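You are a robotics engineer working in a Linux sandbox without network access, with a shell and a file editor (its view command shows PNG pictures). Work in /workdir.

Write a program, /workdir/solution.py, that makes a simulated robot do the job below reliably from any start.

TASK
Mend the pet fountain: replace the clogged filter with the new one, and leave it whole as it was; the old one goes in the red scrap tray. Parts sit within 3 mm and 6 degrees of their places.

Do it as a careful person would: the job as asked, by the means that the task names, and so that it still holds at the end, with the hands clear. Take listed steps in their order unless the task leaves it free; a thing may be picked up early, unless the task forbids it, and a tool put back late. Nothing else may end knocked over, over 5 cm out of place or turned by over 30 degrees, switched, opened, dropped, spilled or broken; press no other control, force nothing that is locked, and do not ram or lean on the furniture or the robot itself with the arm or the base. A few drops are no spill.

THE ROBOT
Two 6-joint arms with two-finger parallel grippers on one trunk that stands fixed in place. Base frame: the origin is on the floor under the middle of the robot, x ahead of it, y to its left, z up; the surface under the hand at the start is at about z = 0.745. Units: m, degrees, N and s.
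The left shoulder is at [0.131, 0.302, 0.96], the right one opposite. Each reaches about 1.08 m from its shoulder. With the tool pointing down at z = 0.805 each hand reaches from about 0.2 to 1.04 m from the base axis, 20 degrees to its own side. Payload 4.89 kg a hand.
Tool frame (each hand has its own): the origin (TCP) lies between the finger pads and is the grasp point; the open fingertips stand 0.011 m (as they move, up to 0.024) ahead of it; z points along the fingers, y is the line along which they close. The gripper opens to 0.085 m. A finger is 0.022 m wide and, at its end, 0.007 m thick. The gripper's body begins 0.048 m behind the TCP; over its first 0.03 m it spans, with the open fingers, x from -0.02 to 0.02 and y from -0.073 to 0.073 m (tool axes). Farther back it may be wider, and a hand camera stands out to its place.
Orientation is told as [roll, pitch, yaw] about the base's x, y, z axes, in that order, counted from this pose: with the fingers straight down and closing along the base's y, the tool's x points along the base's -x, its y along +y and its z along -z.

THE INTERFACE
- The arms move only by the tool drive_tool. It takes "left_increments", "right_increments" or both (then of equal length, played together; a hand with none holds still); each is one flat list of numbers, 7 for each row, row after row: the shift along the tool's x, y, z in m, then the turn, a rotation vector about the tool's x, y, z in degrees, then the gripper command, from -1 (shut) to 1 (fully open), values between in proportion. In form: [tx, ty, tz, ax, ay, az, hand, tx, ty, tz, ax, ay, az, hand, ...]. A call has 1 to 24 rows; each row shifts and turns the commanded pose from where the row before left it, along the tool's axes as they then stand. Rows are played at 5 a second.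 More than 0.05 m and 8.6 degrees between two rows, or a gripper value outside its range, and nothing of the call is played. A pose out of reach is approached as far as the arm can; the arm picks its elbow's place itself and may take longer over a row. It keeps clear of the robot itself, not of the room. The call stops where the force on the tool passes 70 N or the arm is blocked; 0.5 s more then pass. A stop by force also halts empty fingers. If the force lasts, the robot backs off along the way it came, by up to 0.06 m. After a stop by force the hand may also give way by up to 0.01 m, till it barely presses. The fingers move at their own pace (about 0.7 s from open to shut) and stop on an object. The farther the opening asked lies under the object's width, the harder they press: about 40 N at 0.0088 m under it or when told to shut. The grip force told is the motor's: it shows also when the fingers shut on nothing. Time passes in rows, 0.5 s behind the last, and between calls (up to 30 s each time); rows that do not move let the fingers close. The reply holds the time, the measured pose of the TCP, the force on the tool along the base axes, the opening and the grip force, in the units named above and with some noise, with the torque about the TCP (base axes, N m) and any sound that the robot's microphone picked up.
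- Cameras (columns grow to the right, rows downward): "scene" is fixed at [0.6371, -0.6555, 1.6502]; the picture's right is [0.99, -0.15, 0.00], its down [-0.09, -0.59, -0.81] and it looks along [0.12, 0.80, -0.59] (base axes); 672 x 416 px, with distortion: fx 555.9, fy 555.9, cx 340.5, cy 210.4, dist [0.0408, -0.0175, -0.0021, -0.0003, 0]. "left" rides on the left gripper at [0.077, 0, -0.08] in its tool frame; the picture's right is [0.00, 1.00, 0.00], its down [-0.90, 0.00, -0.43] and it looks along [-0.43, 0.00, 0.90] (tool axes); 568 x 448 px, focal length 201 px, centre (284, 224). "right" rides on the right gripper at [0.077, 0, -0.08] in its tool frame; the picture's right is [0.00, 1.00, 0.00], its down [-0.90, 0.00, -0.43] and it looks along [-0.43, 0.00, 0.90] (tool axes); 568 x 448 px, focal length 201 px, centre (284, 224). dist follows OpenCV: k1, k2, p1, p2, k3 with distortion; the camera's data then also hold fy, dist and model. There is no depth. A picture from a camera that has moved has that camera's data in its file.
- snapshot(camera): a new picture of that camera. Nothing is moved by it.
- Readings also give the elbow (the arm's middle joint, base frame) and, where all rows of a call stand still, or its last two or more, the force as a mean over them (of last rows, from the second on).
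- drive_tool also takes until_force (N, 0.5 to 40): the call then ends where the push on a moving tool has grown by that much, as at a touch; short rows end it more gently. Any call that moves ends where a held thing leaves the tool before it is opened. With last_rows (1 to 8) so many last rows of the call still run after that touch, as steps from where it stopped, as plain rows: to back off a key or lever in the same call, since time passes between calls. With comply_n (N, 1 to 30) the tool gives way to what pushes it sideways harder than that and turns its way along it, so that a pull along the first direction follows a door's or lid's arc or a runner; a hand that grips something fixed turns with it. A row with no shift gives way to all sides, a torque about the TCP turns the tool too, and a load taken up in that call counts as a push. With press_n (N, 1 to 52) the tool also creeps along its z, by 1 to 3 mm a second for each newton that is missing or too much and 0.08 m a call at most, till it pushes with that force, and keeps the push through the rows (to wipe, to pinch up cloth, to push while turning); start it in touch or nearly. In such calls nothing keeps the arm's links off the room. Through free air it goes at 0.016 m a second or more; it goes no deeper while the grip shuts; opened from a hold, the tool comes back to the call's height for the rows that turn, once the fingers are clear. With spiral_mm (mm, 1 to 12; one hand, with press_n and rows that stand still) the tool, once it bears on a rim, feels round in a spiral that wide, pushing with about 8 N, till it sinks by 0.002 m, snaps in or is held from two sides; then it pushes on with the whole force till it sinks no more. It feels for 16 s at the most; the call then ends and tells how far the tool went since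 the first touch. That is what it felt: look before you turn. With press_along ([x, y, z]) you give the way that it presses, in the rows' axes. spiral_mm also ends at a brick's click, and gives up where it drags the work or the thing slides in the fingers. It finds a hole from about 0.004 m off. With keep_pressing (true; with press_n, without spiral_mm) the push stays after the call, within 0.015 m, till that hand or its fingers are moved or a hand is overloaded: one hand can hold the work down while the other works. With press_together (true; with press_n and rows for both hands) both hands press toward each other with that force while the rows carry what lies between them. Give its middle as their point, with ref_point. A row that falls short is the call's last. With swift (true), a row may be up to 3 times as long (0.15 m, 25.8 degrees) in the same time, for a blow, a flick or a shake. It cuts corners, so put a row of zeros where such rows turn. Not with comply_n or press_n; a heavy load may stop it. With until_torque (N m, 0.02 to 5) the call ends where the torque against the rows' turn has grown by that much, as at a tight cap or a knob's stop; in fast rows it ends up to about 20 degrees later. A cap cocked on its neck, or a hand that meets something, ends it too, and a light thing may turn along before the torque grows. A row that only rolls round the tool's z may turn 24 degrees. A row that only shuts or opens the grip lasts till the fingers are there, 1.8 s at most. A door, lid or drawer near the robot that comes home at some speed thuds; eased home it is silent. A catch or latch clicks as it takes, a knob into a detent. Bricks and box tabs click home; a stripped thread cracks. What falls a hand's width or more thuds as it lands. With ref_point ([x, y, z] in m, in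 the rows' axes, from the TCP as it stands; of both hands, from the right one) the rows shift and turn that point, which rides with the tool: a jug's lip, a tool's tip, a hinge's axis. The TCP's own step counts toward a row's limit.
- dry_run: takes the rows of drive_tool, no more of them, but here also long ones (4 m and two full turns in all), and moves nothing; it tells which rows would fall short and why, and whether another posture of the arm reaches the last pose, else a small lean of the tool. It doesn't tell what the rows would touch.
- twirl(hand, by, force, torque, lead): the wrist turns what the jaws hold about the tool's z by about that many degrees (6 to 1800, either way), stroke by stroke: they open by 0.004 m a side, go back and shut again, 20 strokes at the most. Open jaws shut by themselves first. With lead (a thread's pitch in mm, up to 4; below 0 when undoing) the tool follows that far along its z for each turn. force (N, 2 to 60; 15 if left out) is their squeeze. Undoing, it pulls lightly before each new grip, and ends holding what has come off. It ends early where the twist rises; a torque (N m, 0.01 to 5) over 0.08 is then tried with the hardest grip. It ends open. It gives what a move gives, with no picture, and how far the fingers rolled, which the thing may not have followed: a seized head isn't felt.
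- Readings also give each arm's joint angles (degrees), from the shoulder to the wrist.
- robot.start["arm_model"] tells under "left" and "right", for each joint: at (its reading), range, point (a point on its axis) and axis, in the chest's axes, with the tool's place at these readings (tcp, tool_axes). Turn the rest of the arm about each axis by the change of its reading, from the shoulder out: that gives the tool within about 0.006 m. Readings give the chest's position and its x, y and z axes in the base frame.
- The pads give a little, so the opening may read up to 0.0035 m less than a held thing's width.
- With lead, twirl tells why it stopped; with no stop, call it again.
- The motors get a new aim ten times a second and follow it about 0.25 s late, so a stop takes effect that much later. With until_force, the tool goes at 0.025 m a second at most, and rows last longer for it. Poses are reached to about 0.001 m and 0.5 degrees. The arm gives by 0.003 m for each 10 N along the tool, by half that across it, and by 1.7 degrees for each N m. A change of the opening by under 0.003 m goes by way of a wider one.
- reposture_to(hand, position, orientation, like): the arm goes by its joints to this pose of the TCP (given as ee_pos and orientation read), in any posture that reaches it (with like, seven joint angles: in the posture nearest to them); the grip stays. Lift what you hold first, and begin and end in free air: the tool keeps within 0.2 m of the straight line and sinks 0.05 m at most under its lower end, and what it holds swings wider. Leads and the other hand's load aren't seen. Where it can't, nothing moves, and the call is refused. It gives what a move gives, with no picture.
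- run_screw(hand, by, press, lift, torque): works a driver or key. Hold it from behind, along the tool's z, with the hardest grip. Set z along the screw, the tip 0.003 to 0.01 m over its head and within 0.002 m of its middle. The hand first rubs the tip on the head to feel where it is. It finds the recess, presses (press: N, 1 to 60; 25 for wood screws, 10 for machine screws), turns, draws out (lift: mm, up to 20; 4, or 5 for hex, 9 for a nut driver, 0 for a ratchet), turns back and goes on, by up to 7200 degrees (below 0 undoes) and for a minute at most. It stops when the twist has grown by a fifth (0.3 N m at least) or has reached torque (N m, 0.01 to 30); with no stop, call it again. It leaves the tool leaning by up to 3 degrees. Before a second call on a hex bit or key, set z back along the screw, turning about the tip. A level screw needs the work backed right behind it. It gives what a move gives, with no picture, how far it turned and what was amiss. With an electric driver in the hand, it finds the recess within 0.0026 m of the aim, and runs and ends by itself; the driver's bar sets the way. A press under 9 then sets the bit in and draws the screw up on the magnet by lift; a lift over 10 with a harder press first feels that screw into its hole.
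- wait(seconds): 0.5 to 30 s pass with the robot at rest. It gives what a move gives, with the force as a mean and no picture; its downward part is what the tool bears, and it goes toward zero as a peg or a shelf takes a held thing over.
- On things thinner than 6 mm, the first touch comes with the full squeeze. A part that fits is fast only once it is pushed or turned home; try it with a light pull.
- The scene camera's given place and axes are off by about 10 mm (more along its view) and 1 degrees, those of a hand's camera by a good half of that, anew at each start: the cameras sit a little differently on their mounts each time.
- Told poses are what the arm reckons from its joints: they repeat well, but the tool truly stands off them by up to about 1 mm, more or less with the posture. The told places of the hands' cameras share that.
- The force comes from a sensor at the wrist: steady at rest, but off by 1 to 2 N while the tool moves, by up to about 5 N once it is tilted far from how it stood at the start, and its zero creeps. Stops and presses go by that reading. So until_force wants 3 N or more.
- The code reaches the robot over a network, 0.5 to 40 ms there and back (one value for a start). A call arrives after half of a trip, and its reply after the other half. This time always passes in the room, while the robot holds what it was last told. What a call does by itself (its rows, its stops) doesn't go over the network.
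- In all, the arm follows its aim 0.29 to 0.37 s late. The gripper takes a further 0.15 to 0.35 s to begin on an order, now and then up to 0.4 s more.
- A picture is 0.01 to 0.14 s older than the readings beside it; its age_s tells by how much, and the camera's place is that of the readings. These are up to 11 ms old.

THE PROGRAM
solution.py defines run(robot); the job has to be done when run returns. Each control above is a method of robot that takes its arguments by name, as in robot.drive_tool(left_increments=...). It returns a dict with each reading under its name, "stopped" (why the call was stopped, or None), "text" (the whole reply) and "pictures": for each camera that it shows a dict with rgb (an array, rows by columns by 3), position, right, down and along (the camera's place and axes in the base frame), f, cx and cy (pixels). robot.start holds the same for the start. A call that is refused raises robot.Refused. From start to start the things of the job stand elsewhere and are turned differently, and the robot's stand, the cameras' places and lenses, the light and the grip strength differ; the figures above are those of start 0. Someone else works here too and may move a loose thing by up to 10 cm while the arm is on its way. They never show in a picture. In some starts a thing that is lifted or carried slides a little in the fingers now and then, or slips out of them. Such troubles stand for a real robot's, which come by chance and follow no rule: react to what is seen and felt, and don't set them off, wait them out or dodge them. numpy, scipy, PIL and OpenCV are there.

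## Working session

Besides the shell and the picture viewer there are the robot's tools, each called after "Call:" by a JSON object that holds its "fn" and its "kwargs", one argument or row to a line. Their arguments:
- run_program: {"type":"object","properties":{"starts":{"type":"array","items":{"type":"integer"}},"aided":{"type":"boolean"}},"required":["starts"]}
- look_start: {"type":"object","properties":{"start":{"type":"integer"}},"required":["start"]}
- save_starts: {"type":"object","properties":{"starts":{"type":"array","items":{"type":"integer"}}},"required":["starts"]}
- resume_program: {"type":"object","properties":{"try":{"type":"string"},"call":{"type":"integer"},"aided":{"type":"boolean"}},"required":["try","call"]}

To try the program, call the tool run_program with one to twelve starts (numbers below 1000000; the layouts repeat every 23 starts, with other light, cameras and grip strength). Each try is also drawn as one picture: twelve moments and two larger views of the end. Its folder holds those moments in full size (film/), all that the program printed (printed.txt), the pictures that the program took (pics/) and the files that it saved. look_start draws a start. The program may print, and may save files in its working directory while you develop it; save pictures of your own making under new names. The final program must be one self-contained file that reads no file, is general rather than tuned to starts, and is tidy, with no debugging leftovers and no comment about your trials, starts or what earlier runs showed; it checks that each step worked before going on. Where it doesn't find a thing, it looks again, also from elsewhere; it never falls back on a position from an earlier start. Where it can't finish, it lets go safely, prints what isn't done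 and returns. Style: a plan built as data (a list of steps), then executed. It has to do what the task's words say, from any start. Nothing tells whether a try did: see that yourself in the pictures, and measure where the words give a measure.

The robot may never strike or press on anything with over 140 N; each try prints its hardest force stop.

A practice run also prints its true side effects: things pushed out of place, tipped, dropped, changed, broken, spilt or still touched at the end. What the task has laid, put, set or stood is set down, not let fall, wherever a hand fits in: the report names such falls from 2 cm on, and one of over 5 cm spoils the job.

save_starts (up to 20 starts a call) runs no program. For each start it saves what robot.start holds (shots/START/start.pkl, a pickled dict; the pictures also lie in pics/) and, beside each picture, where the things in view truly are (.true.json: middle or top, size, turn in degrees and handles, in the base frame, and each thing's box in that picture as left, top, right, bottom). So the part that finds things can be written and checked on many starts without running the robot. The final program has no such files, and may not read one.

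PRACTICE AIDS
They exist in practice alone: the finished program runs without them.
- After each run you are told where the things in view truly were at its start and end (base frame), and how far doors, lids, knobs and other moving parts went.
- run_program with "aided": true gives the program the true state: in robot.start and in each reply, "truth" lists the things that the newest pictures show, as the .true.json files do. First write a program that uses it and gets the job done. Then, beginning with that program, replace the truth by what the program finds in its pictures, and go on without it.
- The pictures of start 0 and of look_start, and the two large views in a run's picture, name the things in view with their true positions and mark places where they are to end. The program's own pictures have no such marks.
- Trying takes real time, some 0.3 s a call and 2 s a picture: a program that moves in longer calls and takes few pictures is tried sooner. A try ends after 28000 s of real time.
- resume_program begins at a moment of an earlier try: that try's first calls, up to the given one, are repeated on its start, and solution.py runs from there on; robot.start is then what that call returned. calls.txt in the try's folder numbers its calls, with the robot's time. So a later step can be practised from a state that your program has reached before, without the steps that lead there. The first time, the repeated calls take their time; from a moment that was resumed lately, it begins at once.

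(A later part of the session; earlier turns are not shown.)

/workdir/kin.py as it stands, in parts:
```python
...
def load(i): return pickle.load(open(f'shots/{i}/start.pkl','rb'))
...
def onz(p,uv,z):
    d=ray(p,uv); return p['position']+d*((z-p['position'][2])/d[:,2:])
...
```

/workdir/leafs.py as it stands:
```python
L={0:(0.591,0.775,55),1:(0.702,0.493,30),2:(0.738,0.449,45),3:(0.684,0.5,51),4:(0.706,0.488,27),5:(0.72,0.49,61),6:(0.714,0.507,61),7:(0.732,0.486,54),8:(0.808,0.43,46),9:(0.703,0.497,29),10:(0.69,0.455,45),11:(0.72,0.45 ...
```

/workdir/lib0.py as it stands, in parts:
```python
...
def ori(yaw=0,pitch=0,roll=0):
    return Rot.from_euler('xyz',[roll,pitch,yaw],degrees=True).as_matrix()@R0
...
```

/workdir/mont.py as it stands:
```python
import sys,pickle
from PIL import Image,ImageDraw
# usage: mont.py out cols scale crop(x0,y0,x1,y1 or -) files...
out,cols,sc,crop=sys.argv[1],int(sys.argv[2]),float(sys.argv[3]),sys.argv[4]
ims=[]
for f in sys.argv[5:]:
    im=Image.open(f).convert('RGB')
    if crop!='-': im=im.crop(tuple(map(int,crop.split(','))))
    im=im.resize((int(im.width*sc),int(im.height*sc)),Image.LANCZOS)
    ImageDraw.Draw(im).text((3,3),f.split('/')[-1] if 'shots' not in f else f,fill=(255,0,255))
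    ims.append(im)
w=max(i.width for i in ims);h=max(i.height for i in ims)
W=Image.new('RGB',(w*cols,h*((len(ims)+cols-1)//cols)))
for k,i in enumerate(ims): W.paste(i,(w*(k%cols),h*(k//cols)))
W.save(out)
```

View /workdir/my/m.png

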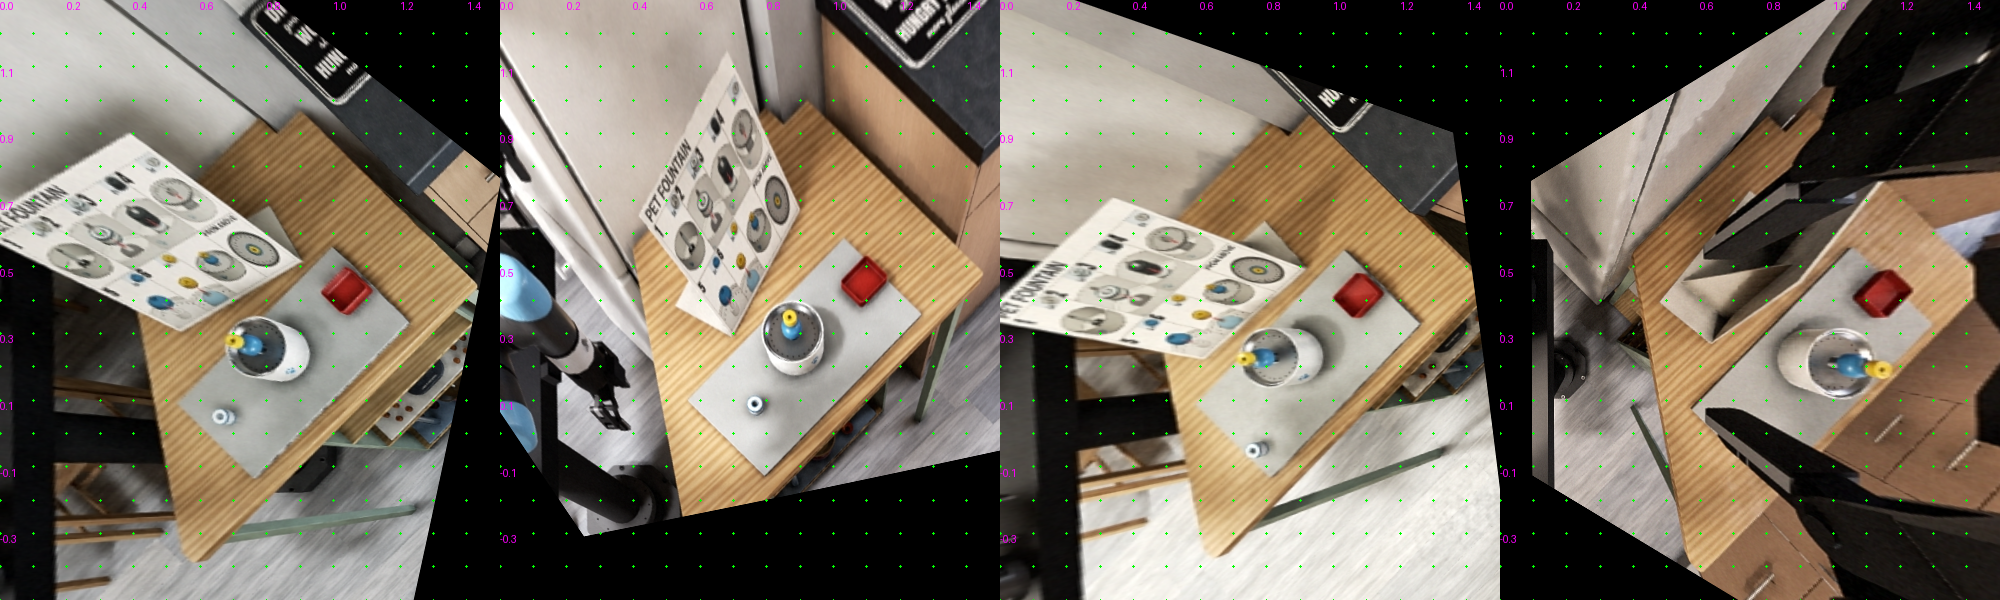

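View /workdir/my/m2.png

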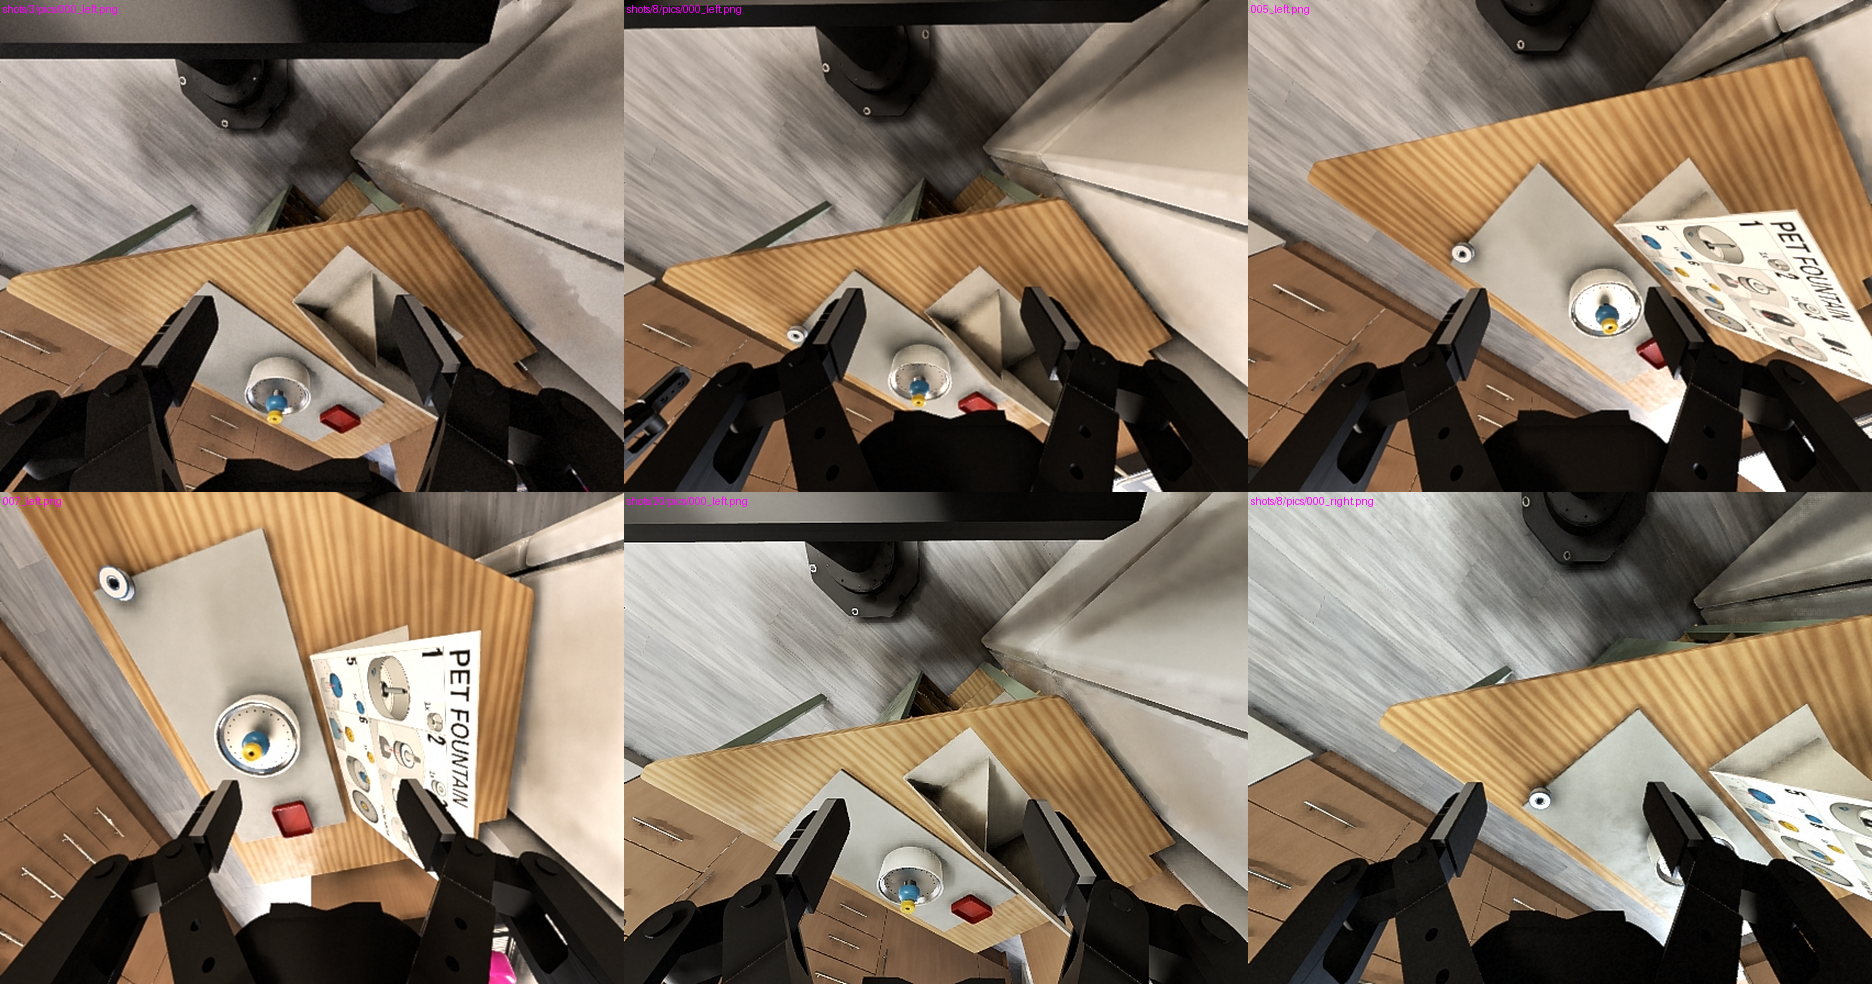

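```bash
cd /workdir; python3 mont.py my/m.png 2 2.4 250,60,568,400 shots/3/pics/000_left.png shots/20/pics/000_left.png; python3 - <<'E'
from kin import *
for i in range(23):
    s=load(i); p=s['pictures']['left']; t=np.array(s['left_ee_pos']); R=ori(*s['left_orientation'][::-1])
    print(i,p['f'],p['rgb'].shape,(R.T@(p['position']-t)).round(4),(R.T@p['along']).round(3),p.get('dist'),s['pictures']['scene']['f'],s['pictures']['right']['f'])
E
```

```text
0 200.9 (448, 568, 3) [ 0.0762  0.0001 -0.0803] [-0.43   0.     0.903] None 555.9 200.9
1 200.9 (448, 568, 3) [ 0.0763 -0.0003 -0.0804] [-0.432  0.     0.902] None 555.9 200.9
2 200.9 (448, 568, 3) [ 0.0766  0.0001 -0.08  ] [-0.43   0.002  0.903] None 498.7 200.9
3 200.9 (448, 568, 3) [ 0.0771  0.0004 -0.0805] [-0.432 -0.     0.902] None 555.9 200.9
4 200.9 (448, 568, 3) [ 0.0766  0.0001 -0.0802] [-0.431 -0.001  0.902] None 555.9 200.9
5 200.9 (448, 568, 3) [ 0.0771 -0.0003 -0.0801] [-0.429 -0.     0.903] None 555.9 200.9
6 200.9 (448, 568, 3) [ 0.0765  0.     -0.0803] [-0.428 -0.     0.904] None 555.9 200.9
7 200.9 (448, 568, 3) [ 0.0771  0.0003 -0.0805] [-0.43   0.001  0.903] None 555.9 200.9
8 200.9 (448, 568, 3) [ 0.0767  0.0001 -0.08  ] [-0.432  0.001  0.902] None 531.8 200.9
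9 200.9 (448, 568, 3) [ 0.0765 -0.0003 -0.0802] [-0.431 -0.001  0.902] None 555.9 200.9
10 200.9 (448, 568, 3) [ 0.077  -0.0005 -0.0802] [-0.43   0.001  0.903] None 541.6 200.9
11 200.9 (448, 568, 3) [ 0.0764  0.     -0.0801] [-0.431 -0.001  0.902] None 517.8 200.9
12 200.9 (448, 568, 3) [ 0.077   0.     -0.0801] [-0.43   0.     0.903] None 555.9 200.9
13 200.9 (448, 568, 3) [ 0.077  -0.0002 -0.0804] [-0.43   0.002  0.903] None 555.9 200.9
14 200.9 (448, 568, 3) [ 0.0771  0.0005 -0.0801] [-0.429 -0.001  0.903] None 507.5 200.9
15 200.9 (448, 568, 3) [ 0.077   0.0004 -0.0803] [-0.43  -0.     0.903] None 555.9 200.9
16 200.9 (448, 568, 3) [ 0.0773  0.     -0.0802] [-0.43  -0.001  0.903] None 461.3 200.9
17 200.9 (448, 568, 3) [ 0.0773 -0.0001 -0.0804] [-0.43   0.     0.903] None 411.0 200.9
18 200.9 (448, 568, 3) [ 0.0767 -0.0004 -0.0805] [-0.43   0.001  0.903] None 555.9 200.9
19 200.9 (448, 568, 3) [ 0.077  -0.0003 -0.0803] [-0.428 -0.     0.904] None 497.9 200.9
20 200.9 (448, 568, 3) [ 0.0764 -0.0004 -0.0801] [-0.432 -0.001  0.902] None 555.9 200.9
21 200.9 (448, 568, 3) [ 0.0775 -0.0002 -0.0801] [-0.431 -0.001  0.902] None 555.9 200.9
22 200.9 (448, 568, 3) [ 0.0771 -0.0001 -0.0802] [-0.43   0.001  0.903] None 555.9 200.9
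```

View /workdir/my/m.png

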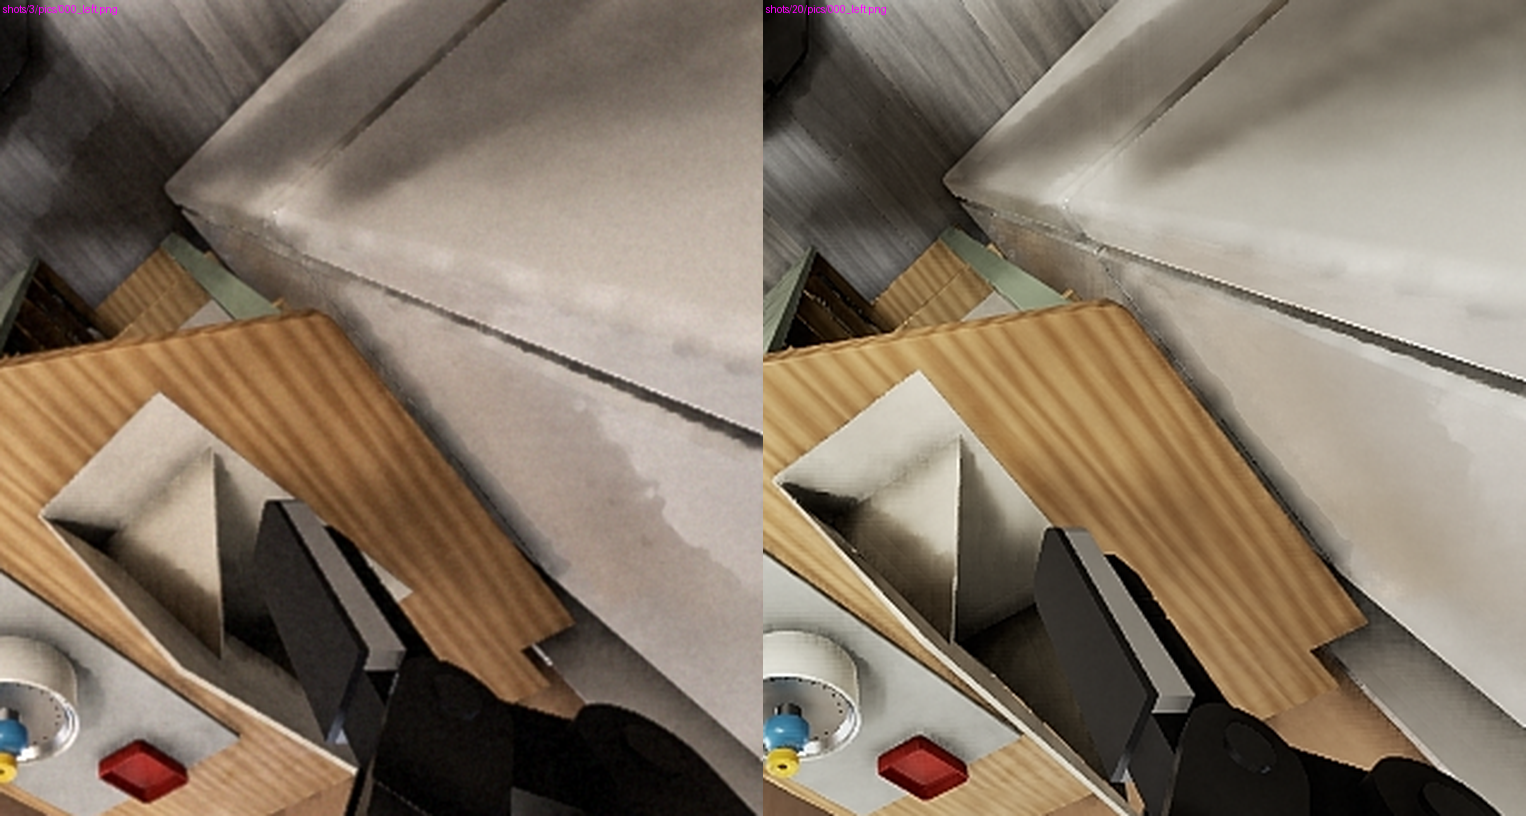

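```bash
cd /workdir; python3 - <<'E'
from kin import *
u=np.array([1,1])/2**.5; v=np.array([-1,1])/2**.5
c=np.array([0.884,0.2335])
def show(i,cam,off,pts):
    p=load(i)['pictures'][cam]
    for n,(x,y),z in pts:
        q=onz(p,(250+(x-off)/2.4,60+y/2.4),z)[0]; print(i,n,q.round(3),'uv',((q[:2]-c)@u).round(3),((q[:2]-c)@v).round(3))
show(3,'left',0,[('fridge corner',(165,190),0.03),('fridge front',(365,0),0.03),('table corner',(322,310),.745),('table back',(575,624),.745),('notch',(524,648),.745),('leaf front',(40,517),.745),('leaf rear',(158,393),.747),('leaf rear far',(412,594),.747),('rib',(213,448),.747),('board corner',(240,735),.755)])
show(20,'left',763,[('fridge corner',(943,184),0.03),('fridge front',(1138,0),0.03),('table corner',(1122,300),.745),('table back',(1368,623),.745),('notch',(1311,651),.745),('leaf front',(773,483),.745),('leaf rear',(919,371),.747),('rib',(961,435),.747),('board corner',(1020,735),.755)])
from leafs import L
for i,l in L.items():
    T={t['name']:t for t in json.load(open(f'shots/{i}/pics/000_scene.true.json'))['things']}; cc=np.array(T['yellow spout']['centre'][:2]); f=np.array(T['new filter']['centre'][:2])
    print(i,'leaf uv',np.round([(l[:2]-cc)@u,(l[:2]-cc)@v],3),l[2],'filter uv',np.round([(f-cc)@u,(f-cc)@v],3),'r %.3f'%np.hypot(f[0]-.06,f[1]-.42))
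E
```

```text
3 fridge corner [0.326 0.502 0.03 ] uv -0.205 0.584
3 fridge front [-0.008  0.855  0.03 ] uv -0.192 1.07
3 table corner [0.395 0.54  0.745] uv -0.129 0.563
3 table back [0.806 0.956 0.745] uv 0.456 0.566
3 notch [0.852 0.909 0.745] uv 0.455 0.5
3 leaf front [0.636 0.274 0.745] uv -0.147 0.204
3 leaf rear [0.479 0.395 0.747] uv -0.172 0.401
3 leaf rear far [0.752 0.729 0.747] uv 0.257 0.444
3 rib [0.542 0.458 0.747] uv -0.083 0.4
3 board corner [1.03  0.555 0.755] uv 0.33 0.124
20 fridge corner [0.329 0.516 0.03 ] uv -0.193 0.593
20 fridge front [0.009 0.857 0.03 ] uv -0.178 1.06
20 table corner [0.399 0.554 0.745] uv -0.116 0.569
20 table back [0.817 0.972 0.745] uv 0.475 0.569
20 notch [0.871 0.921 0.745] uv 0.477 0.496
20 leaf front [0.601 0.225 0.745] uv -0.206 0.194
20 leaf rear [0.468 0.375 0.747] uv -0.194 0.394
20 rib [0.539 0.422 0.747] uv -0.11 0.377
20 board corner [1.04  0.559 0.755] uv 0.341 0.12
0 leaf uv [0.126 0.339] 55 filter uv [-0.359 -0.028] r 0.512
1 leaf uv [0.054 0.312] 30 filter uv [-0.251 -0.015] r 0.756
2 leaf uv [0.049 0.256] 45 filter uv [-0.22   0.047] r 0.706
3 leaf uv [0.047 0.33 ] 51 filter uv [-0.302  0.005] r 0.725
4 leaf uv [0.054 0.305] 27 filter uv [-0.25   0.008] r 0.734
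5 leaf uv [0.065 0.297] 61 filter uv [-0.292 -0.142] r 0.871
6 leaf uv [0.073 0.313] 61 filter uv [-0.204 -0.037] r 0.791
7 leaf uv [0.071 0.286] 54 filter uv [-0.263 -0.007] r 0.746
8 leaf uv [0.086 0.243] 46 filter uv [-0.322 -0.139] r 0.912
9 leaf uv [0.058 0.314] 29 filter uv [-0.234 -0.067] r 0.811
10 leaf uv [0.019 0.293] 45 filter uv [-0.223 -0.146] r 0.889
11 leaf uv [0.042 0.274] 44 filter uv [-0.303  0.004] r 0.726
12 leaf uv [0.117 0.301] 35 filter uv [-0.322 -0.101] r 0.826
13 leaf uv [0.126 0.3  ] 33 filter uv [-0.202  0.045] r 0.714
14 leaf uv [0.047 0.298] 48 filter uv [-0.231 -0.084] r 0.876
15 leaf uv [0.1  0.29] 41 filter uv [-0.223 -0.139] r 0.884
17 leaf uv [0.021 0.31 ] 57 filter uv [-0.224 -0.052] r 0.799
18 leaf uv [0.019 0.291] 49 filter uv [-0.251  0.05 ] r 0.694
19 leaf uv [0.035 0.286] 34 filter uv [-0.327 -0.025] r 0.664
20 leaf uv [0.001 0.284] 41 filter uv [-0.284 -0.114] r 0.845
22 leaf uv [-0.001  0.313] 53 filter uv [-0.261 -0.093] r 0.829
```

```bash
cd /workdir; cat > geo.py <<'E'
import numpy as np
from leafs import L
Z=np.array([0,0,1.]); s35,c35=np.sin(np.radians(35)),np.cos(np.radians(35))
uu=np.array([1,1,0])/2**.5; vv=np.array([-1,1,0])/2**.5
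def links(t,zt,side=1,flip=1):
    O=np.array([0.06,0.42*side,0.96])
    w3=t-0.242*zt; h=w3-O; ph=np.arctan2(h[1],h[0])+side*np.arcsin(0.134/np.hypot(h[0],h[1]))
    e=np.array([np.cos(ph),np.sin(ph),0]); n=np.array([-e[1],e[0],0])
    d=np.cross(zt,n); d*=flip/np.linalg.norm(d); n=n*side
    w2=w3-0.1*d; w1=w2+0.127*n; r=(w1-O)@e; z=w1[2]-O[2]; D=np.hypot(r,z)
    if D>0.813: return None
    a=np.arctan2(z,r)+np.arccos((0.425**2+D*D-0.392**2)/(2*0.425*D))
    el=O+0.425*(np.cos(a)*e+np.sin(a)*Z)-0.007*n
    return [(O-0.138*n,el-0.131*n,0.055),(el-0.145*n,el,0.06),(el,w1,0.05),(w1,w1-0.14*n,0.045),(w2,w3+0.02*d,0.045),(t-0.25*zt,t-0.08*zt,0.045)]
S=np.linspace(0,1,40)[:,None]
def leafsd(P,l):
    a=np.radians(l[2]); U=np.array([np.cos(a),np.sin(a),0]); V=np.array([-U[1],U[0],0]); W=V*s35+Z*c35; N=np.cross(U,W)
    d=P-(np.array([l[0],l[1],0.745])-0.094*V)
    q=np.stack([abs(d@U)-.21,d@N,d@Z-0.265,d@V-0.19],-1)
    w=np.maximum(d@W-0.322,0); front=np.sqrt(np.maximum(q[:,0],0)**2+q[:,1]**2+w**2)
    back=np.sqrt(np.maximum(q[:,0],0)**2+np.maximum(q[:,2],0)**2+np.maximum(q[:,3],0)**2)
    return np.where(q.max(1)<0,q.max(1),np.where((q[:,1]>0)|(q[:,2]>0),front,back))
def fridgesd(P,c):
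    d=P-c; q=np.stack([-0.2-d@uu,0.575-d@vv],-1)
    return np.linalg.norm(np.maximum(q,0),axis=1)+np.minimum(q.max(1),0)
def pts(B): return np.concatenate([a+S*(b-a) for a,b,r in B]),np.repeat([r for a,b,r in B],len(S))
def zt_(tilt,az): return np.array([np.sin(np.radians(tilt))*np.cos(np.radians(az)),np.sin(np.radians(tilt))*np.sin(np.radians(az)),-np.cos(np.radians(tilt))])
def traybest(c,l,dz=0,tilts=range(20,66,3),azs=range(0,61,5)):
    g=c+0.27*uu-0.015*vv-0.022*uu; g[2]=0.768+dz; res=[(-1,0,0,0,0)]
    for tilt in tilts:
        for az in azs:
            zt=zt_(tilt,az); B=links(g-0.02*zt,zt)
            if B is None: continue
            P,r=pts(B); a,b=(leafsd(P,l)-r).min(),(fridgesd(P,c)-r).min()
            res.append((round(float(min(a,b)),3),tilt,az,round(float(a),3),round(float(b),3)))
    return max(res)
def gripbest(c,l,side,flip,h,beta):
    a=np.radians(l[2]); U=np.array([np.cos(a),np.sin(a),0]); V=np.array([-U[1],U[0],0]); W=V*s35+Z*c35
    zt=np.cos(np.radians(beta))*U-np.sin(np.radians(beta))*W
    t=np.array([l[0],l[1],0.745])-0.094*V-0.21*U+W*h+0.022*U-0.024*zt
    B=links(t,zt,side,flip)
    if B is None: return -1
    P,r=pts(B); return min((fridgesd(P,c)-r).min(),(P[:,2]-r-0.745).min())
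if __name__=='__main__':
  for name,c in (('std',np.array([0.884,0.2335,0])),('far',np.array([0.919,0.198,0]))):
    for uc,vc,yaw in ((0.05,0.36,45),(0.05,0.40,45),(0.1,0.36,45),(0.1,0.40,45),(0.15,0.36,45),(0.2,0.33,45),(0.1,0.44,45),(0.15,0.40,45),(0.2,0.40,45),(0.24,0.36,45),(0.15,0.44,45),(0.18,0.45,45),(0.22,0.44,45)):
        p=c+uc*uu+vc*vv; l=(p[0],p[1],yaw)
        out=[]
        for side,flip in ((1,1),(1,-1),(-1,1),(-1,-1)):
            out.append(max((round(float(gripbest(c,l,side,flip,h,b)),3),h,b) for h in (0.06,0.08,0.1,0.12,0.15,0.18,0.22) for b in (-5,0,10,20,30,40)))
        print(name,uc,vc,traybest(c,l),'L',*out[:2],'R',*out[2:])
E
python3 geo.py
```

```text
std 0.05 0.36 (0.007, 41, 15, 0.007, 0.071) L (0.07, 0.22, 40) (0.096, 0.22, -5) R (0.129, 0.15, 40) (0.132, 0.22, 10)
std 0.05 0.4 (0.022, 41, 10, 0.022, 0.064) L (0.057, 0.22, 40) (0.082, 0.18, 0) R (0.108, 0.12, 40) (0.116, 0.18, 10)
std 0.1 0.36 (0.009, 44, 25, 0.009, 0.085) L (0.041, 0.15, 20) (0.071, 0.18, 0) R (0.115, 0.18, 30) (0.129, 0.18, 20)
std 0.1 0.4 (0.032, 50, 35, 0.032, 0.103) L (0.035, 0.22, 40) (0.058, 0.15, 0) R (0.093, 0.15, 30) (0.109, 0.18, 10)
std 0.15 0.36 (0.035, 47, 45, 0.035, 0.112) L (0.03, 0.22, 0) (0.05, 0.15, 0) R (0.101, 0.22, 20) (0.121, 0.22, 10)
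std 0.2 0.33 (0.04, 47, 45, 0.04, 0.112) L (0.03, 0.22, 0) (0.037, 0.15, 0) R (0.027, 0.12, 20) (0.096, 0.22, -5)
std 0.1 0.44 (0.061, 50, 35, 0.061, 0.103) L (0.01, 0.22, -5) (0.039, 0.15, -5) R (0.07, 0.12, 30) (0.086, 0.15, 10)
std 0.15 0.4 (0.064, 47, 40, 0.064, 0.106) L (0.012, 0.22, 40) (0.035, 0.15, -5) R (0.077, 0.18, 20) (0.098, 0.22, 0)
std 0.2 0.4 (0.089, 47, 45, 0.089, 0.112) L (0.003, 0.22, -5) (0.012, 0.12, -5) R (-1.0, 0.22, 40) (0.014, 0.12, -5)
std 0.24 0.36 (0.082, 50, 50, 0.082, 0.119) L (0.012, 0.22, -5) (0.011, 0.12, -5) R (-1.0, 0.22, 40) (-1.0, 0.22, 40)
std 0.15 0.44 (0.089, 50, 40, 0.089, 0.109) L (-0.002, 0.18, 40) (0.017, 0.1, 0) R (0.055, 0.12, 30) (0.081, 0.18, 0)
std 0.18 0.45 (0.113, 50, 45, 0.113, 0.115) L (-0.017, 0.22, 30) (-0.001, 0.08, 0) R (-1.0, 0.22, 40) (0.039, 0.15, -5)
std 0.22 0.44 (0.122, 53, 50, 0.122, 0.122) L (-0.021, 0.18, -5) (-0.015, 0.12, -5) R (-1.0, 0.22, 40) (-1.0, 0.22, 40)
far 0.05 0.36 (-0.048, 44, 5, -0.048, 0.031) L (0.065, 0.22, 10) (0.093, 0.22, -5) R (0.129, 0.15, 40) (0.132, 0.22, 10)
far 0.05 0.4 (-0.035, 47, 0, -0.035, 0.024) L (0.057, 0.22, 40) (0.082, 0.18, 0) R (0.108, 0.12, 40) (0.116, 0.18, 10)
far 0.1 0.36 (-0.041, 50, 25, -0.041, 0.058) L (0.038, 0.18, 10) (0.065, 0.12, 10) R (0.115, 0.18, 30) (0.13, 0.18, 20)
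far 0.1 0.4 (-0.013, 50, 25, -0.013, 0.058) L (0.03, 0.22, 40) (0.054, 0.15, 0) R (0.093, 0.15, 30) (0.109, 0.18, 10)
far 0.15 0.36 (-0.016, 50, 30, -0.016, 0.064) L (0.018, 0.22, 0) (0.041, 0.15, 0) R (0.101, 0.22, 20) (0.121, 0.22, 10)
far 0.2 0.33 (-0.009, 47, 30, -0.009, 0.062) L (0.013, 0.15, 10) (0.029, 0.15, -5) R (0.114, 0.18, 30) (0.115, 0.22, 0)
far 0.1 0.44 (0.008, 53, 25, 0.008, 0.06) L (0.018, 0.18, 40) (0.039, 0.15, -5) R (0.069, 0.12, 30) (0.086, 0.15, 10)
far 0.15 0.4 (0.012, 47, 25, 0.012, 0.057) L (0.009, 0.22, -5) (0.03, 0.12, 0) R (0.077, 0.18, 20) (0.104, 0.18, 10)
far 0.2 0.4 (0.038, 50, 30, 0.038, 0.064) L (-0.003, 0.18, 0) (0.008, 0.12, -5) R (-1.0, 0.22, 40) (0.096, 0.22, -5)
far 0.24 0.36 (0.034, 47, 30, 0.034, 0.062) L (-0.003, 0.18, 0) (0.002, 0.12, 0) R (-1.0, 0.22, 40) (-1.0, 0.22, 40)
far 0.15 0.44 (0.04, 50, 25, 0.04, 0.058) L (0.002, 0.22, 30) (0.015, 0.1, 0) R (0.056, 0.12, 30) (0.081, 0.18, 0)
far 0.18 0.45 (0.062, 50, 30, 0.062, 0.064) L (-0.017, 0.22, 30) (-0.002, 0.1, -5) R (-1.0, 0.22, 40) (0.071, 0.18, 0)
far 0.22 0.44 (0.068, 59, 30, 0.068, 0.068) L (-0.022, 0.18, -5) (-0.017, 0.1, -5) R (-1.0, 0.22, 40) (-1.0, 0.22, 40)
```

```bash
cd /workdir; cat > lib1.py <<'E'
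import numpy as np, pickle, time
from scipy.spatial.transform import Rotation as Rot
R0=np.diag([-1.,1.,-1.]); Z=np.array([0,0,1.])
LOG=[]
def ori(yaw=0,pitch=0,roll=0):
    return Rot.from_euler('xyz',[roll,pitch,yaw],degrees=True).as_matrix()@R0
def tip(w): return 0.011+np.sqrt(0.0571**2-(w/2-0.0049)**2)-0.043
def heard(r): return [l for l in r['text'].split('\n') if 'heard' in l]
class Arm:
    def __init__(s,robot,side='left'):
        s.r=robot; s.side=side; s.last=robot.start; s.g=1.0; s.sync()
    def sync(s):
        s.p,s.R=s.meas()
    def meas(s):
        o=s.last[s.side+'_orientation']
        return np.array(s.last[s.side+'_ee_pos']),Rot.from_euler('xyz',o,degrees=True).as_matrix()@R0
    def rows(s,way,step=0.04,turn=7.5):
        p,R=s.p.copy(),s.R.copy(); out=[]
        for q,Q in way:
            q=np.array(q,float); Q=R if Q is None else Q
            rv=Rot.from_matrix(R.T@Q).as_rotvec()
            n=max(1,int(np.ceil(max(np.linalg.norm(q-p)/step,np.degrees(np.linalg.norm(rv))/turn))))
            d=(q-p)/n; dR=Rot.from_rotvec(rv/n).as_matrix()
            for i in range(n):
                out.append(list(R.T@d)+list(np.degrees(rv/n))+[s.g]); R=R@dR
            p=q
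        return out,p,R
    def call(s,rows,**k):
        s.last=s.r.drive_tool(**{s.side+'_increments':[float(v) for r in rows for v in r]},**k); return s.last
    def go(s,q,Q=None,step=0.04,turn=7.5,tag='',**k):
        p0=s.p.copy()
        rows,p,R=s.rows([(q,Q)],step,turn)
        for i in range(0,len(rows),24):
            r=s.call(rows[i:i+24],**k)
            if r['stopped']: break
        s.p,s.R=p,R
        s.show(tag)
        if r['stopped']:
            if 'on the row' in r['stopped']:
                d=(p-p0)/np.linalg.norm(p-p0); s.p=p0+d*((s.meas()[0]-p0)@d)
            else: s.sync()
        return r
    def width(s,w): s.g=float(np.clip(w/0.0425-1,-1,1))
    def grip(s,w,n=1,tag='',**k):
        s.width(w); r=s.call([[0]*6+[s.g]]*n,**k); s.show(tag+' grip %.4f'%w); return r
    def show(s,tag):
        r=s.last; a=s.side; p,R=s.meas()
        print('%6.1f'%r['clock'],a[0],tag,r[a+'_ee_pos'],'err',np.round((p-s.p)*1000,1),np.round(np.degrees(Rot.from_matrix(R@s.R.T).as_rotvec()),1),'F',r[a+'_force'],'w',r[a+'_width'],r[a+'_finger_force'],(r['stopped'] or '')[:110], *heard(r))
    def snap(s,cam=None,name=''):
        cam=cam or s.side
        r=s.r.snapshot(camera=cam)
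        LOG.append(dict(name=name,cam=cam,reply={k:v for k,v in r.items()}))
        return r
E
cat > exp.py <<'E'
def run(robot):
    try: job(robot)
    finally:
        pickle.dump(LOG,open('log.pkl','wb'))
        print('\n'*2+' '*1500)
def job(robot):
    a=Arm(robot); b=Arm(robot,'right')
    T={}
    def see(r,*names):
        for t in r.get('truth',[]):
            T[t['name']]=t
            if t['name'] in names: print('      *',t['name'],t.get('centre'),t['yaw'],t.get('tilt'),t.get('foot_top_z'))
    see(robot.start)
    c=np.array(T['yellow spout']['centre'])*[1,1,0]
    u=np.array([1,1,0])/2**.5; v=np.array([-1,1,0])/2**.5
    a.go([a.p[0],a.p[1],1.13],ori(0))
    a.go(c+[-0.2,-0.05,1.15],ori(0)); see(a.snap(name='over'))
    s35,c35=np.sin(np.radians(35)),np.cos(np.radians(35))
    def edge(x,y,yaw,back=0,h=0.12,beta=30):
        t=np.radians(yaw); U=np.array([np.cos(t),np.sin(t),0]); V=np.cross(Z,U); W=V*s35+Z*c35
        zt=np.cos(np.radians(beta))*U-np.sin(np.radians(beta))*W; xt=np.sin(np.radians(beta))*U+np.cos(np.radians(beta))*W
        p=np.array([x,y,0.745])-0.094*V-0.21*U+W*h+0.026*U-(0.024+back)*zt
        return p,np.stack([-xt,np.cross(zt,-xt),zt],1) if LOW else np.stack([xt,np.cross(zt,xt),zt],1)
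    LOW=False
    lf=T['pet fountain leaflet']; home=(*lf['centre'][:2],lf['yaw']); away=(*(c+0.15*u+0.44*v)[:2],45)
    print(home,away)
    def slide(A,B):
        p,R=edge(*A,back=0.07)
        b.go([0.48,-0.1,1.0],ori(-70)); print(b.last['right_joint angles'])
        b.go([0.45,0.05,0.97],ori(-125)); print(b.last['right_joint angles'])
        b.width(0.05)
        b.go(p+[0,-0.03,0.03],R); print(b.last['right_joint angles'])
        b.go(p,R); see(b.snap(name='leaf pre'),'pet fountain leaflet')
        b.go(*edge(*A),step=0.015); b.snap(name='leaf at')
        b.grip(0); see(b.snap(name='leaf held'),'pet fountain leaflet'); b.snap('scene')
        for k in (1/3,2/3,1):
            b.go(*edge(*(np.array(A)*(1-k)+np.array(B)*k)),step=0.012,turn=2); print(b.last['right_joint angles'],b.last['right_wrist_torque'])
        see(b.snap('scene'),'pet fountain leaflet')
        b.grip(0.05)
        p,R=edge(*B,back=0.07); b.go(p,R,step=0.02); see(b.snap(name='leaf left'),'pet fountain leaflet')
        b.go([0.45,0.05,0.97],ori(-125))
        b.go([0.45,-0.3,1.05],ori(-70))
    slide(home,away)
    def take(w,z,zfoot,spot,name,sq=0.009):
        a.width(w+0.02)
        a.go(c+Z*0.92,ori(0)); see(a.snap(name=name+' above'),name)
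        a.go(c+Z*z,ori(0),step=0.02)
        a.grip(w-sq); a.snap(name=name+' gripped')
        up=z+0.868-zfoot
        a.go(c+Z*up,ori(0),step=0.01); see(a.snap(name=name+' lifted'),name,'filter cage')
        a.go(spot+Z*up,ori(0))
        a.go(spot+Z*(z-zfoot+0.755+0.01),ori(0),step=0.02)
        a.go(spot+Z*(z-zfoot+0.755-0.005),ori(0),step=0.003,until_force=3)
        a.grip(w+0.02)
        a.go(spot+Z*0.87,ori(0),step=0.02); see(a.snap(name=name+' parked'),name)
        a.go(spot+Z*0.92,ori(0))
    def fit(w,z,zfoot,name,sq=0.009,under=0,push=8):
        see(a.snap('scene')); p=np.array(T[name]['centre'])*[1,1,0]
        a.width(w+0.02)
        a.go(p+Z*0.92,ori(0)); a.go(p+Z*0.87,ori(0)); see(a.snap(name=name+' before pick'),name)
        p=np.array(T[name]['centre'])*[1,1,0]; foot=T[name]['foot_top_z'][0]-under
        a.go(p+Z*0.86,ori(0)); a.go(p+Z*(foot+z-zfoot),ori(0),step=0.02)
        a.grip(w-sq); a.snap(name=name+' picked')
        up=z+0.868-zfoot
        a.go(p+Z*up,ori(0),step=0.02); a.go(c+Z*up,ori(0)); see(a.snap(name=name+' carried'),name,'filter cage')
        a.go(c+Z*(z-0.003),ori(0),step=0.004,until_force=push,tag='insert'); see(a.snap(name=name+' in'),name,'filter cage')
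        a.grip(w+0.02); a.go(c+Z*0.92,ori(0),step=0.02); see(a.snap(name=name+' fitted'),name,'filter cage')
    take(0.036,0.8766,0.852,c-0.125*u+0.09*v,'yellow spout')
    take(0.054,0.8485,0.826,c-0.195*u+0.085*v,'blue fountain dome')
    take(0.032,0.8344,0.770,c-0.13*u+0.22*v if c[0]>0.9 else c-0.19*u-0.1*v,'drinking disc') if c[0]<0.9 else take(0.032,0.8344,0.770,c-0.19*u-0.04*v,'drinking disc')
    az,tilt=30,48
    Rt=ori(az-180,tilt); e=np.array([np.cos(np.radians(az)),np.sin(np.radians(az)),0])
    a.width(0.062)
    a.go(c+Z*0.92-0.03*e,ori(-75)); a.go(c+Z*0.92-0.03*e,ori(az-180)); a.go(c+Z*0.90-0.03*e,Rt); print(a.last['left_joint angles']); see(a.snap(name='old above'),'clogged filter')
    g=c-0.011*e+Z*(0.782+0.026)
    a.go(g+Z*0.05,Rt,step=0.02); a.go(g,Rt,step=0.01,until_force=5); a.snap('scene')
    a.grip(0.038); a.snap(name='old gripped')
    a.go(g+Z*0.087,Rt,step=0.01); see(a.snap(name='old lifted'),'clogged filter')
    t=np.array(T['pet scrap']['top'])*[1,1,0]-0.02*u-0.011*e
    a.go(g+Z*0.087+0.1*u,Rt); a.go(t+Z*0.83,Rt,step=0.025); see(a.snap(name='tray'),'clogged filter'); print(a.last['left_joint angles'])
    a.go(t+Z*0.778,Rt,step=0.004,until_force=3); print(a.last['left_joint angles']); a.snap('scene')
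    a.grip(0.056); a.go(a.p-0.05*Rt[:,2]+0.03*Z,Rt,step=0.015); see(a.snap(name='tray left'),'clogged filter','red scrap tray','pet fountain leaflet')
    a.go(c+Z*0.93-0.03*e,Rt); a.go(c+Z*0.93-0.03*e,ori(az-180)); a.go(c+Z*0.93-0.03*e,ori(-75)); a.go(c+Z*0.93-0.03*e,ori(0))
    fit(0.046,0.8135,0.782,'new filter')
    fit(0.032,0.8344,0.770,'drinking disc',under=0.034)
    fit(0.054,0.8485,0.826,'blue fountain dome')
    fit(0.036,0.8766,0.852,'yellow spout',push=15)
    a.go(c+[-0.2,-0.05,1.15],ori(0))
    see(a.snap(name='over')); lf=T['pet fountain leaflet']
    slide((*lf['centre'][:2],lf['yaw']),home)
E
cat lib1.py exp.py > solution.py
```

```text
(no output)
```

Call:
{"fn": "run_program", "kwargs": {
  "starts": [3,8],
  "aided": true
}}

```text
start 3: the program ran to its end; ended at 222 s after 173 calls; force stops 0; side effects: none; picture: runs/009_start3/film.png
truly, at the start (base frame, m): new filter middle [0.667, 0.024, 0.764], turned -165.0 degrees; drinking disc middle [0.884, 0.234, 0.815], turned 45.0 degrees; blue fountain dome middle [0.884, 0.234, 0.837], turned 45.0 degrees; yellow spout middle [0.884, 0.234, 0.86], turned 45.0 degrees; pet scrap top [1.085, 0.414, 0.759], turned 45.0 degrees
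truly, at the end (base frame, m): drinking disc middle [0.884, 0.234, 0.815], turned 45.0 degrees; blue fountain dome middle [0.883, 0.234, 0.837], turned 45.0 degrees; yellow spout middle [0.884, 0.234, 0.86], turned 45.0 degrees; clogged filter middle [1.071, 0.399, 0.768], turned 45.0 degrees; pet scrap top [1.085, 0.415, 0.759], turned 45.0 degrees; pet fountain bowl middle [0.884, 0.234, 0.807], turned 45.0 degrees
2 34.7 
[59.2, 76.7, 0.0, 42.9, 182.1, 116.6, 158.8] [0.57, 0.43, 0.46]
 211.8 r  [0.5556, 0.3874, 0.8529] err [-3.2  0.6 -0.2] [ 3.5  2.2 -0.5] F [-1.2, 4.7, 16.3] w 0.0032 34.4 
[55.8, 69.3, 0.0, 60.0, 193.1, 111.8, 156.0] [0.16, 1.0, 0.26]
 213.5 r  [0.5657, 0.3311, 0.8529] err [-3.6  1.8 -0.2] [ 3.6  2.1 -0.4] F [-1.2, 7.5, 20.7] w 0.0032 34.8 
[51.8, 64.0, 0.0, 72.8, 201.8, 106.1, 153.0] [0.43, 0.74, 0.34]
      * pet fountain leaflet [0.671, 0.511, 0.878] 50.0 0 [0.745, 1.01]
 215.6 r  grip 0.0500 [0.5657, 0.3308, 0.8527] err [-3.6  1.5 -0.4] [ 3.6  2.2 -0.4] F [1.3, -1.3, 1.2] w 0.05 0.0 
 217.1 r  [0.5146, 0.2924, 0.8714] err [ -1.   -2.5 -10.4] [ 2.4  1.8 -0.4] F [1.7, -1.7, 1.1] w 0.05 0.1 
      * pet fountain leaflet [0.671, 0.511, 0.878] 50.0 0 [0.745, 1.01]
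 219.7 r  [0.4483, 0.045, 0.9525] err [ -1.7  -5.  -17.5] [ 2.3  1.8 -0.4] F [0.2, 0.3, -0.7] w 0.05 0.1 
 222.2 r  [0.4475, -0.3075, 1.0183] err [ -2.5  -7.5 -31.7] [ 2.5  1.9 -0.5] F [-0.1, 0.0, -0.5] w 0.05 0.0

start 8: the program ran to its end; ended at 215 s after 172 calls; force stops 0; side effects: none; picture: runs/009_start8/film.png
truly, at the start (base frame, m): new filter middle [0.789, -0.128, 0.764], turned 132.0 degrees; drinking disc middle [0.919, 0.198, 0.815], turned 45.0 degrees; blue fountain dome middle [0.919, 0.198, 0.837], turned 45.0 degrees; yellow spout middle [0.919, 0.198, 0.86], turned 45.0 degrees; pet scrap top [1.121, 0.379, 0.759], turned 45.0 degrees
truly, at the end (base frame, m): filter cage middle [0.811, 0.022, 0.772], turned 44.0 degrees; new filter middle [0.791, -0.111, 0.764], turned 132.0 degrees; drinking disc middle [0.773, 0.111, 0.787], turned 62.0 degrees; blue fountain dome middle [0.721, 0.108, 0.766], turned 48.0 degrees; yellow spout middle [0.884, 0.181, 0.768], turned -74.0 degrees; clogged filter middle [1.106, 0.366, 0.768], turned 45.0 degrees; pet scrap top [1.119, 0.38, 0.759], turned 45.0 degrees; pet fountain bowl middle [0.926, 0.205, 0.807], turned 44.0 degrees; pet fountain leaflet middle [0.799, 0.44, 0.878], turned 45.0 degrees
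.9, 3.4] w 0.004 39.0 
[54.3, 74.5, 0.0, 47.0, 184.7, 114.2, 155.0] [0.73, 0.66, 0.09]
 203.6 r  [0.6425, 0.3353, 0.8574] err [-1.9  0.5  4.3] [1.7 1.3 0.1] F [0.6, 4.3, 3.3] w 0.004 39.6 
[49.0, 68.9, 0.0, 59.7, 192.6, 108.9, 152.4] [0.86, 0.49, 0.14]
 205.6 r  [0.677, 0.2703, 0.8574] err [-1.9  0.3  4.3] [1.6 1.4 0.2] F [-0.5, 4.5, 4.2] w 0.004 39.6 
[43.3, 64.9, 0.0, 69.1, 198.7, 103.1, 149.5] [0.66, 0.72, -0.1]
      * pet fountain leaflet [0.799, 0.44, 0.878] 45.0 0 [0.745, 1.01]
 208.0 r  grip 0.0500 [0.6765, 0.2704, 0.8574] err [-2.4  0.4  4.3] [ 2.7  2.2 -0. ] F [2.2, 1.6, -0.4] w 0.0499 0.0 
 209.4 r  [0.623, 0.2385, 0.8849] err [ 0.7 -1.8  3.1] [2.8 2.1 0. ] F [1.9, 1.8, -0.3] w 0.0499 0.0 
      * pet fountain leaflet [0.799, 0.44, 0.878] 45.0 0 [0.745, 1.01]
 212.0 r  [0.4529, 0.0441, 0.9702] err [ 2.9 -5.9  0.2] [ 3.   1.9 -0.3] F [0.0, 0.5, -0.5] w 0.0499 0.0 
 214.5 r  [0.4547, -0.3091, 1.0338] err [  4.7  -9.1 -16.2] [ 2.8  1.9 -0.2] F [-0.4, 0.7, 0.2] w 0.0499 0.1
```

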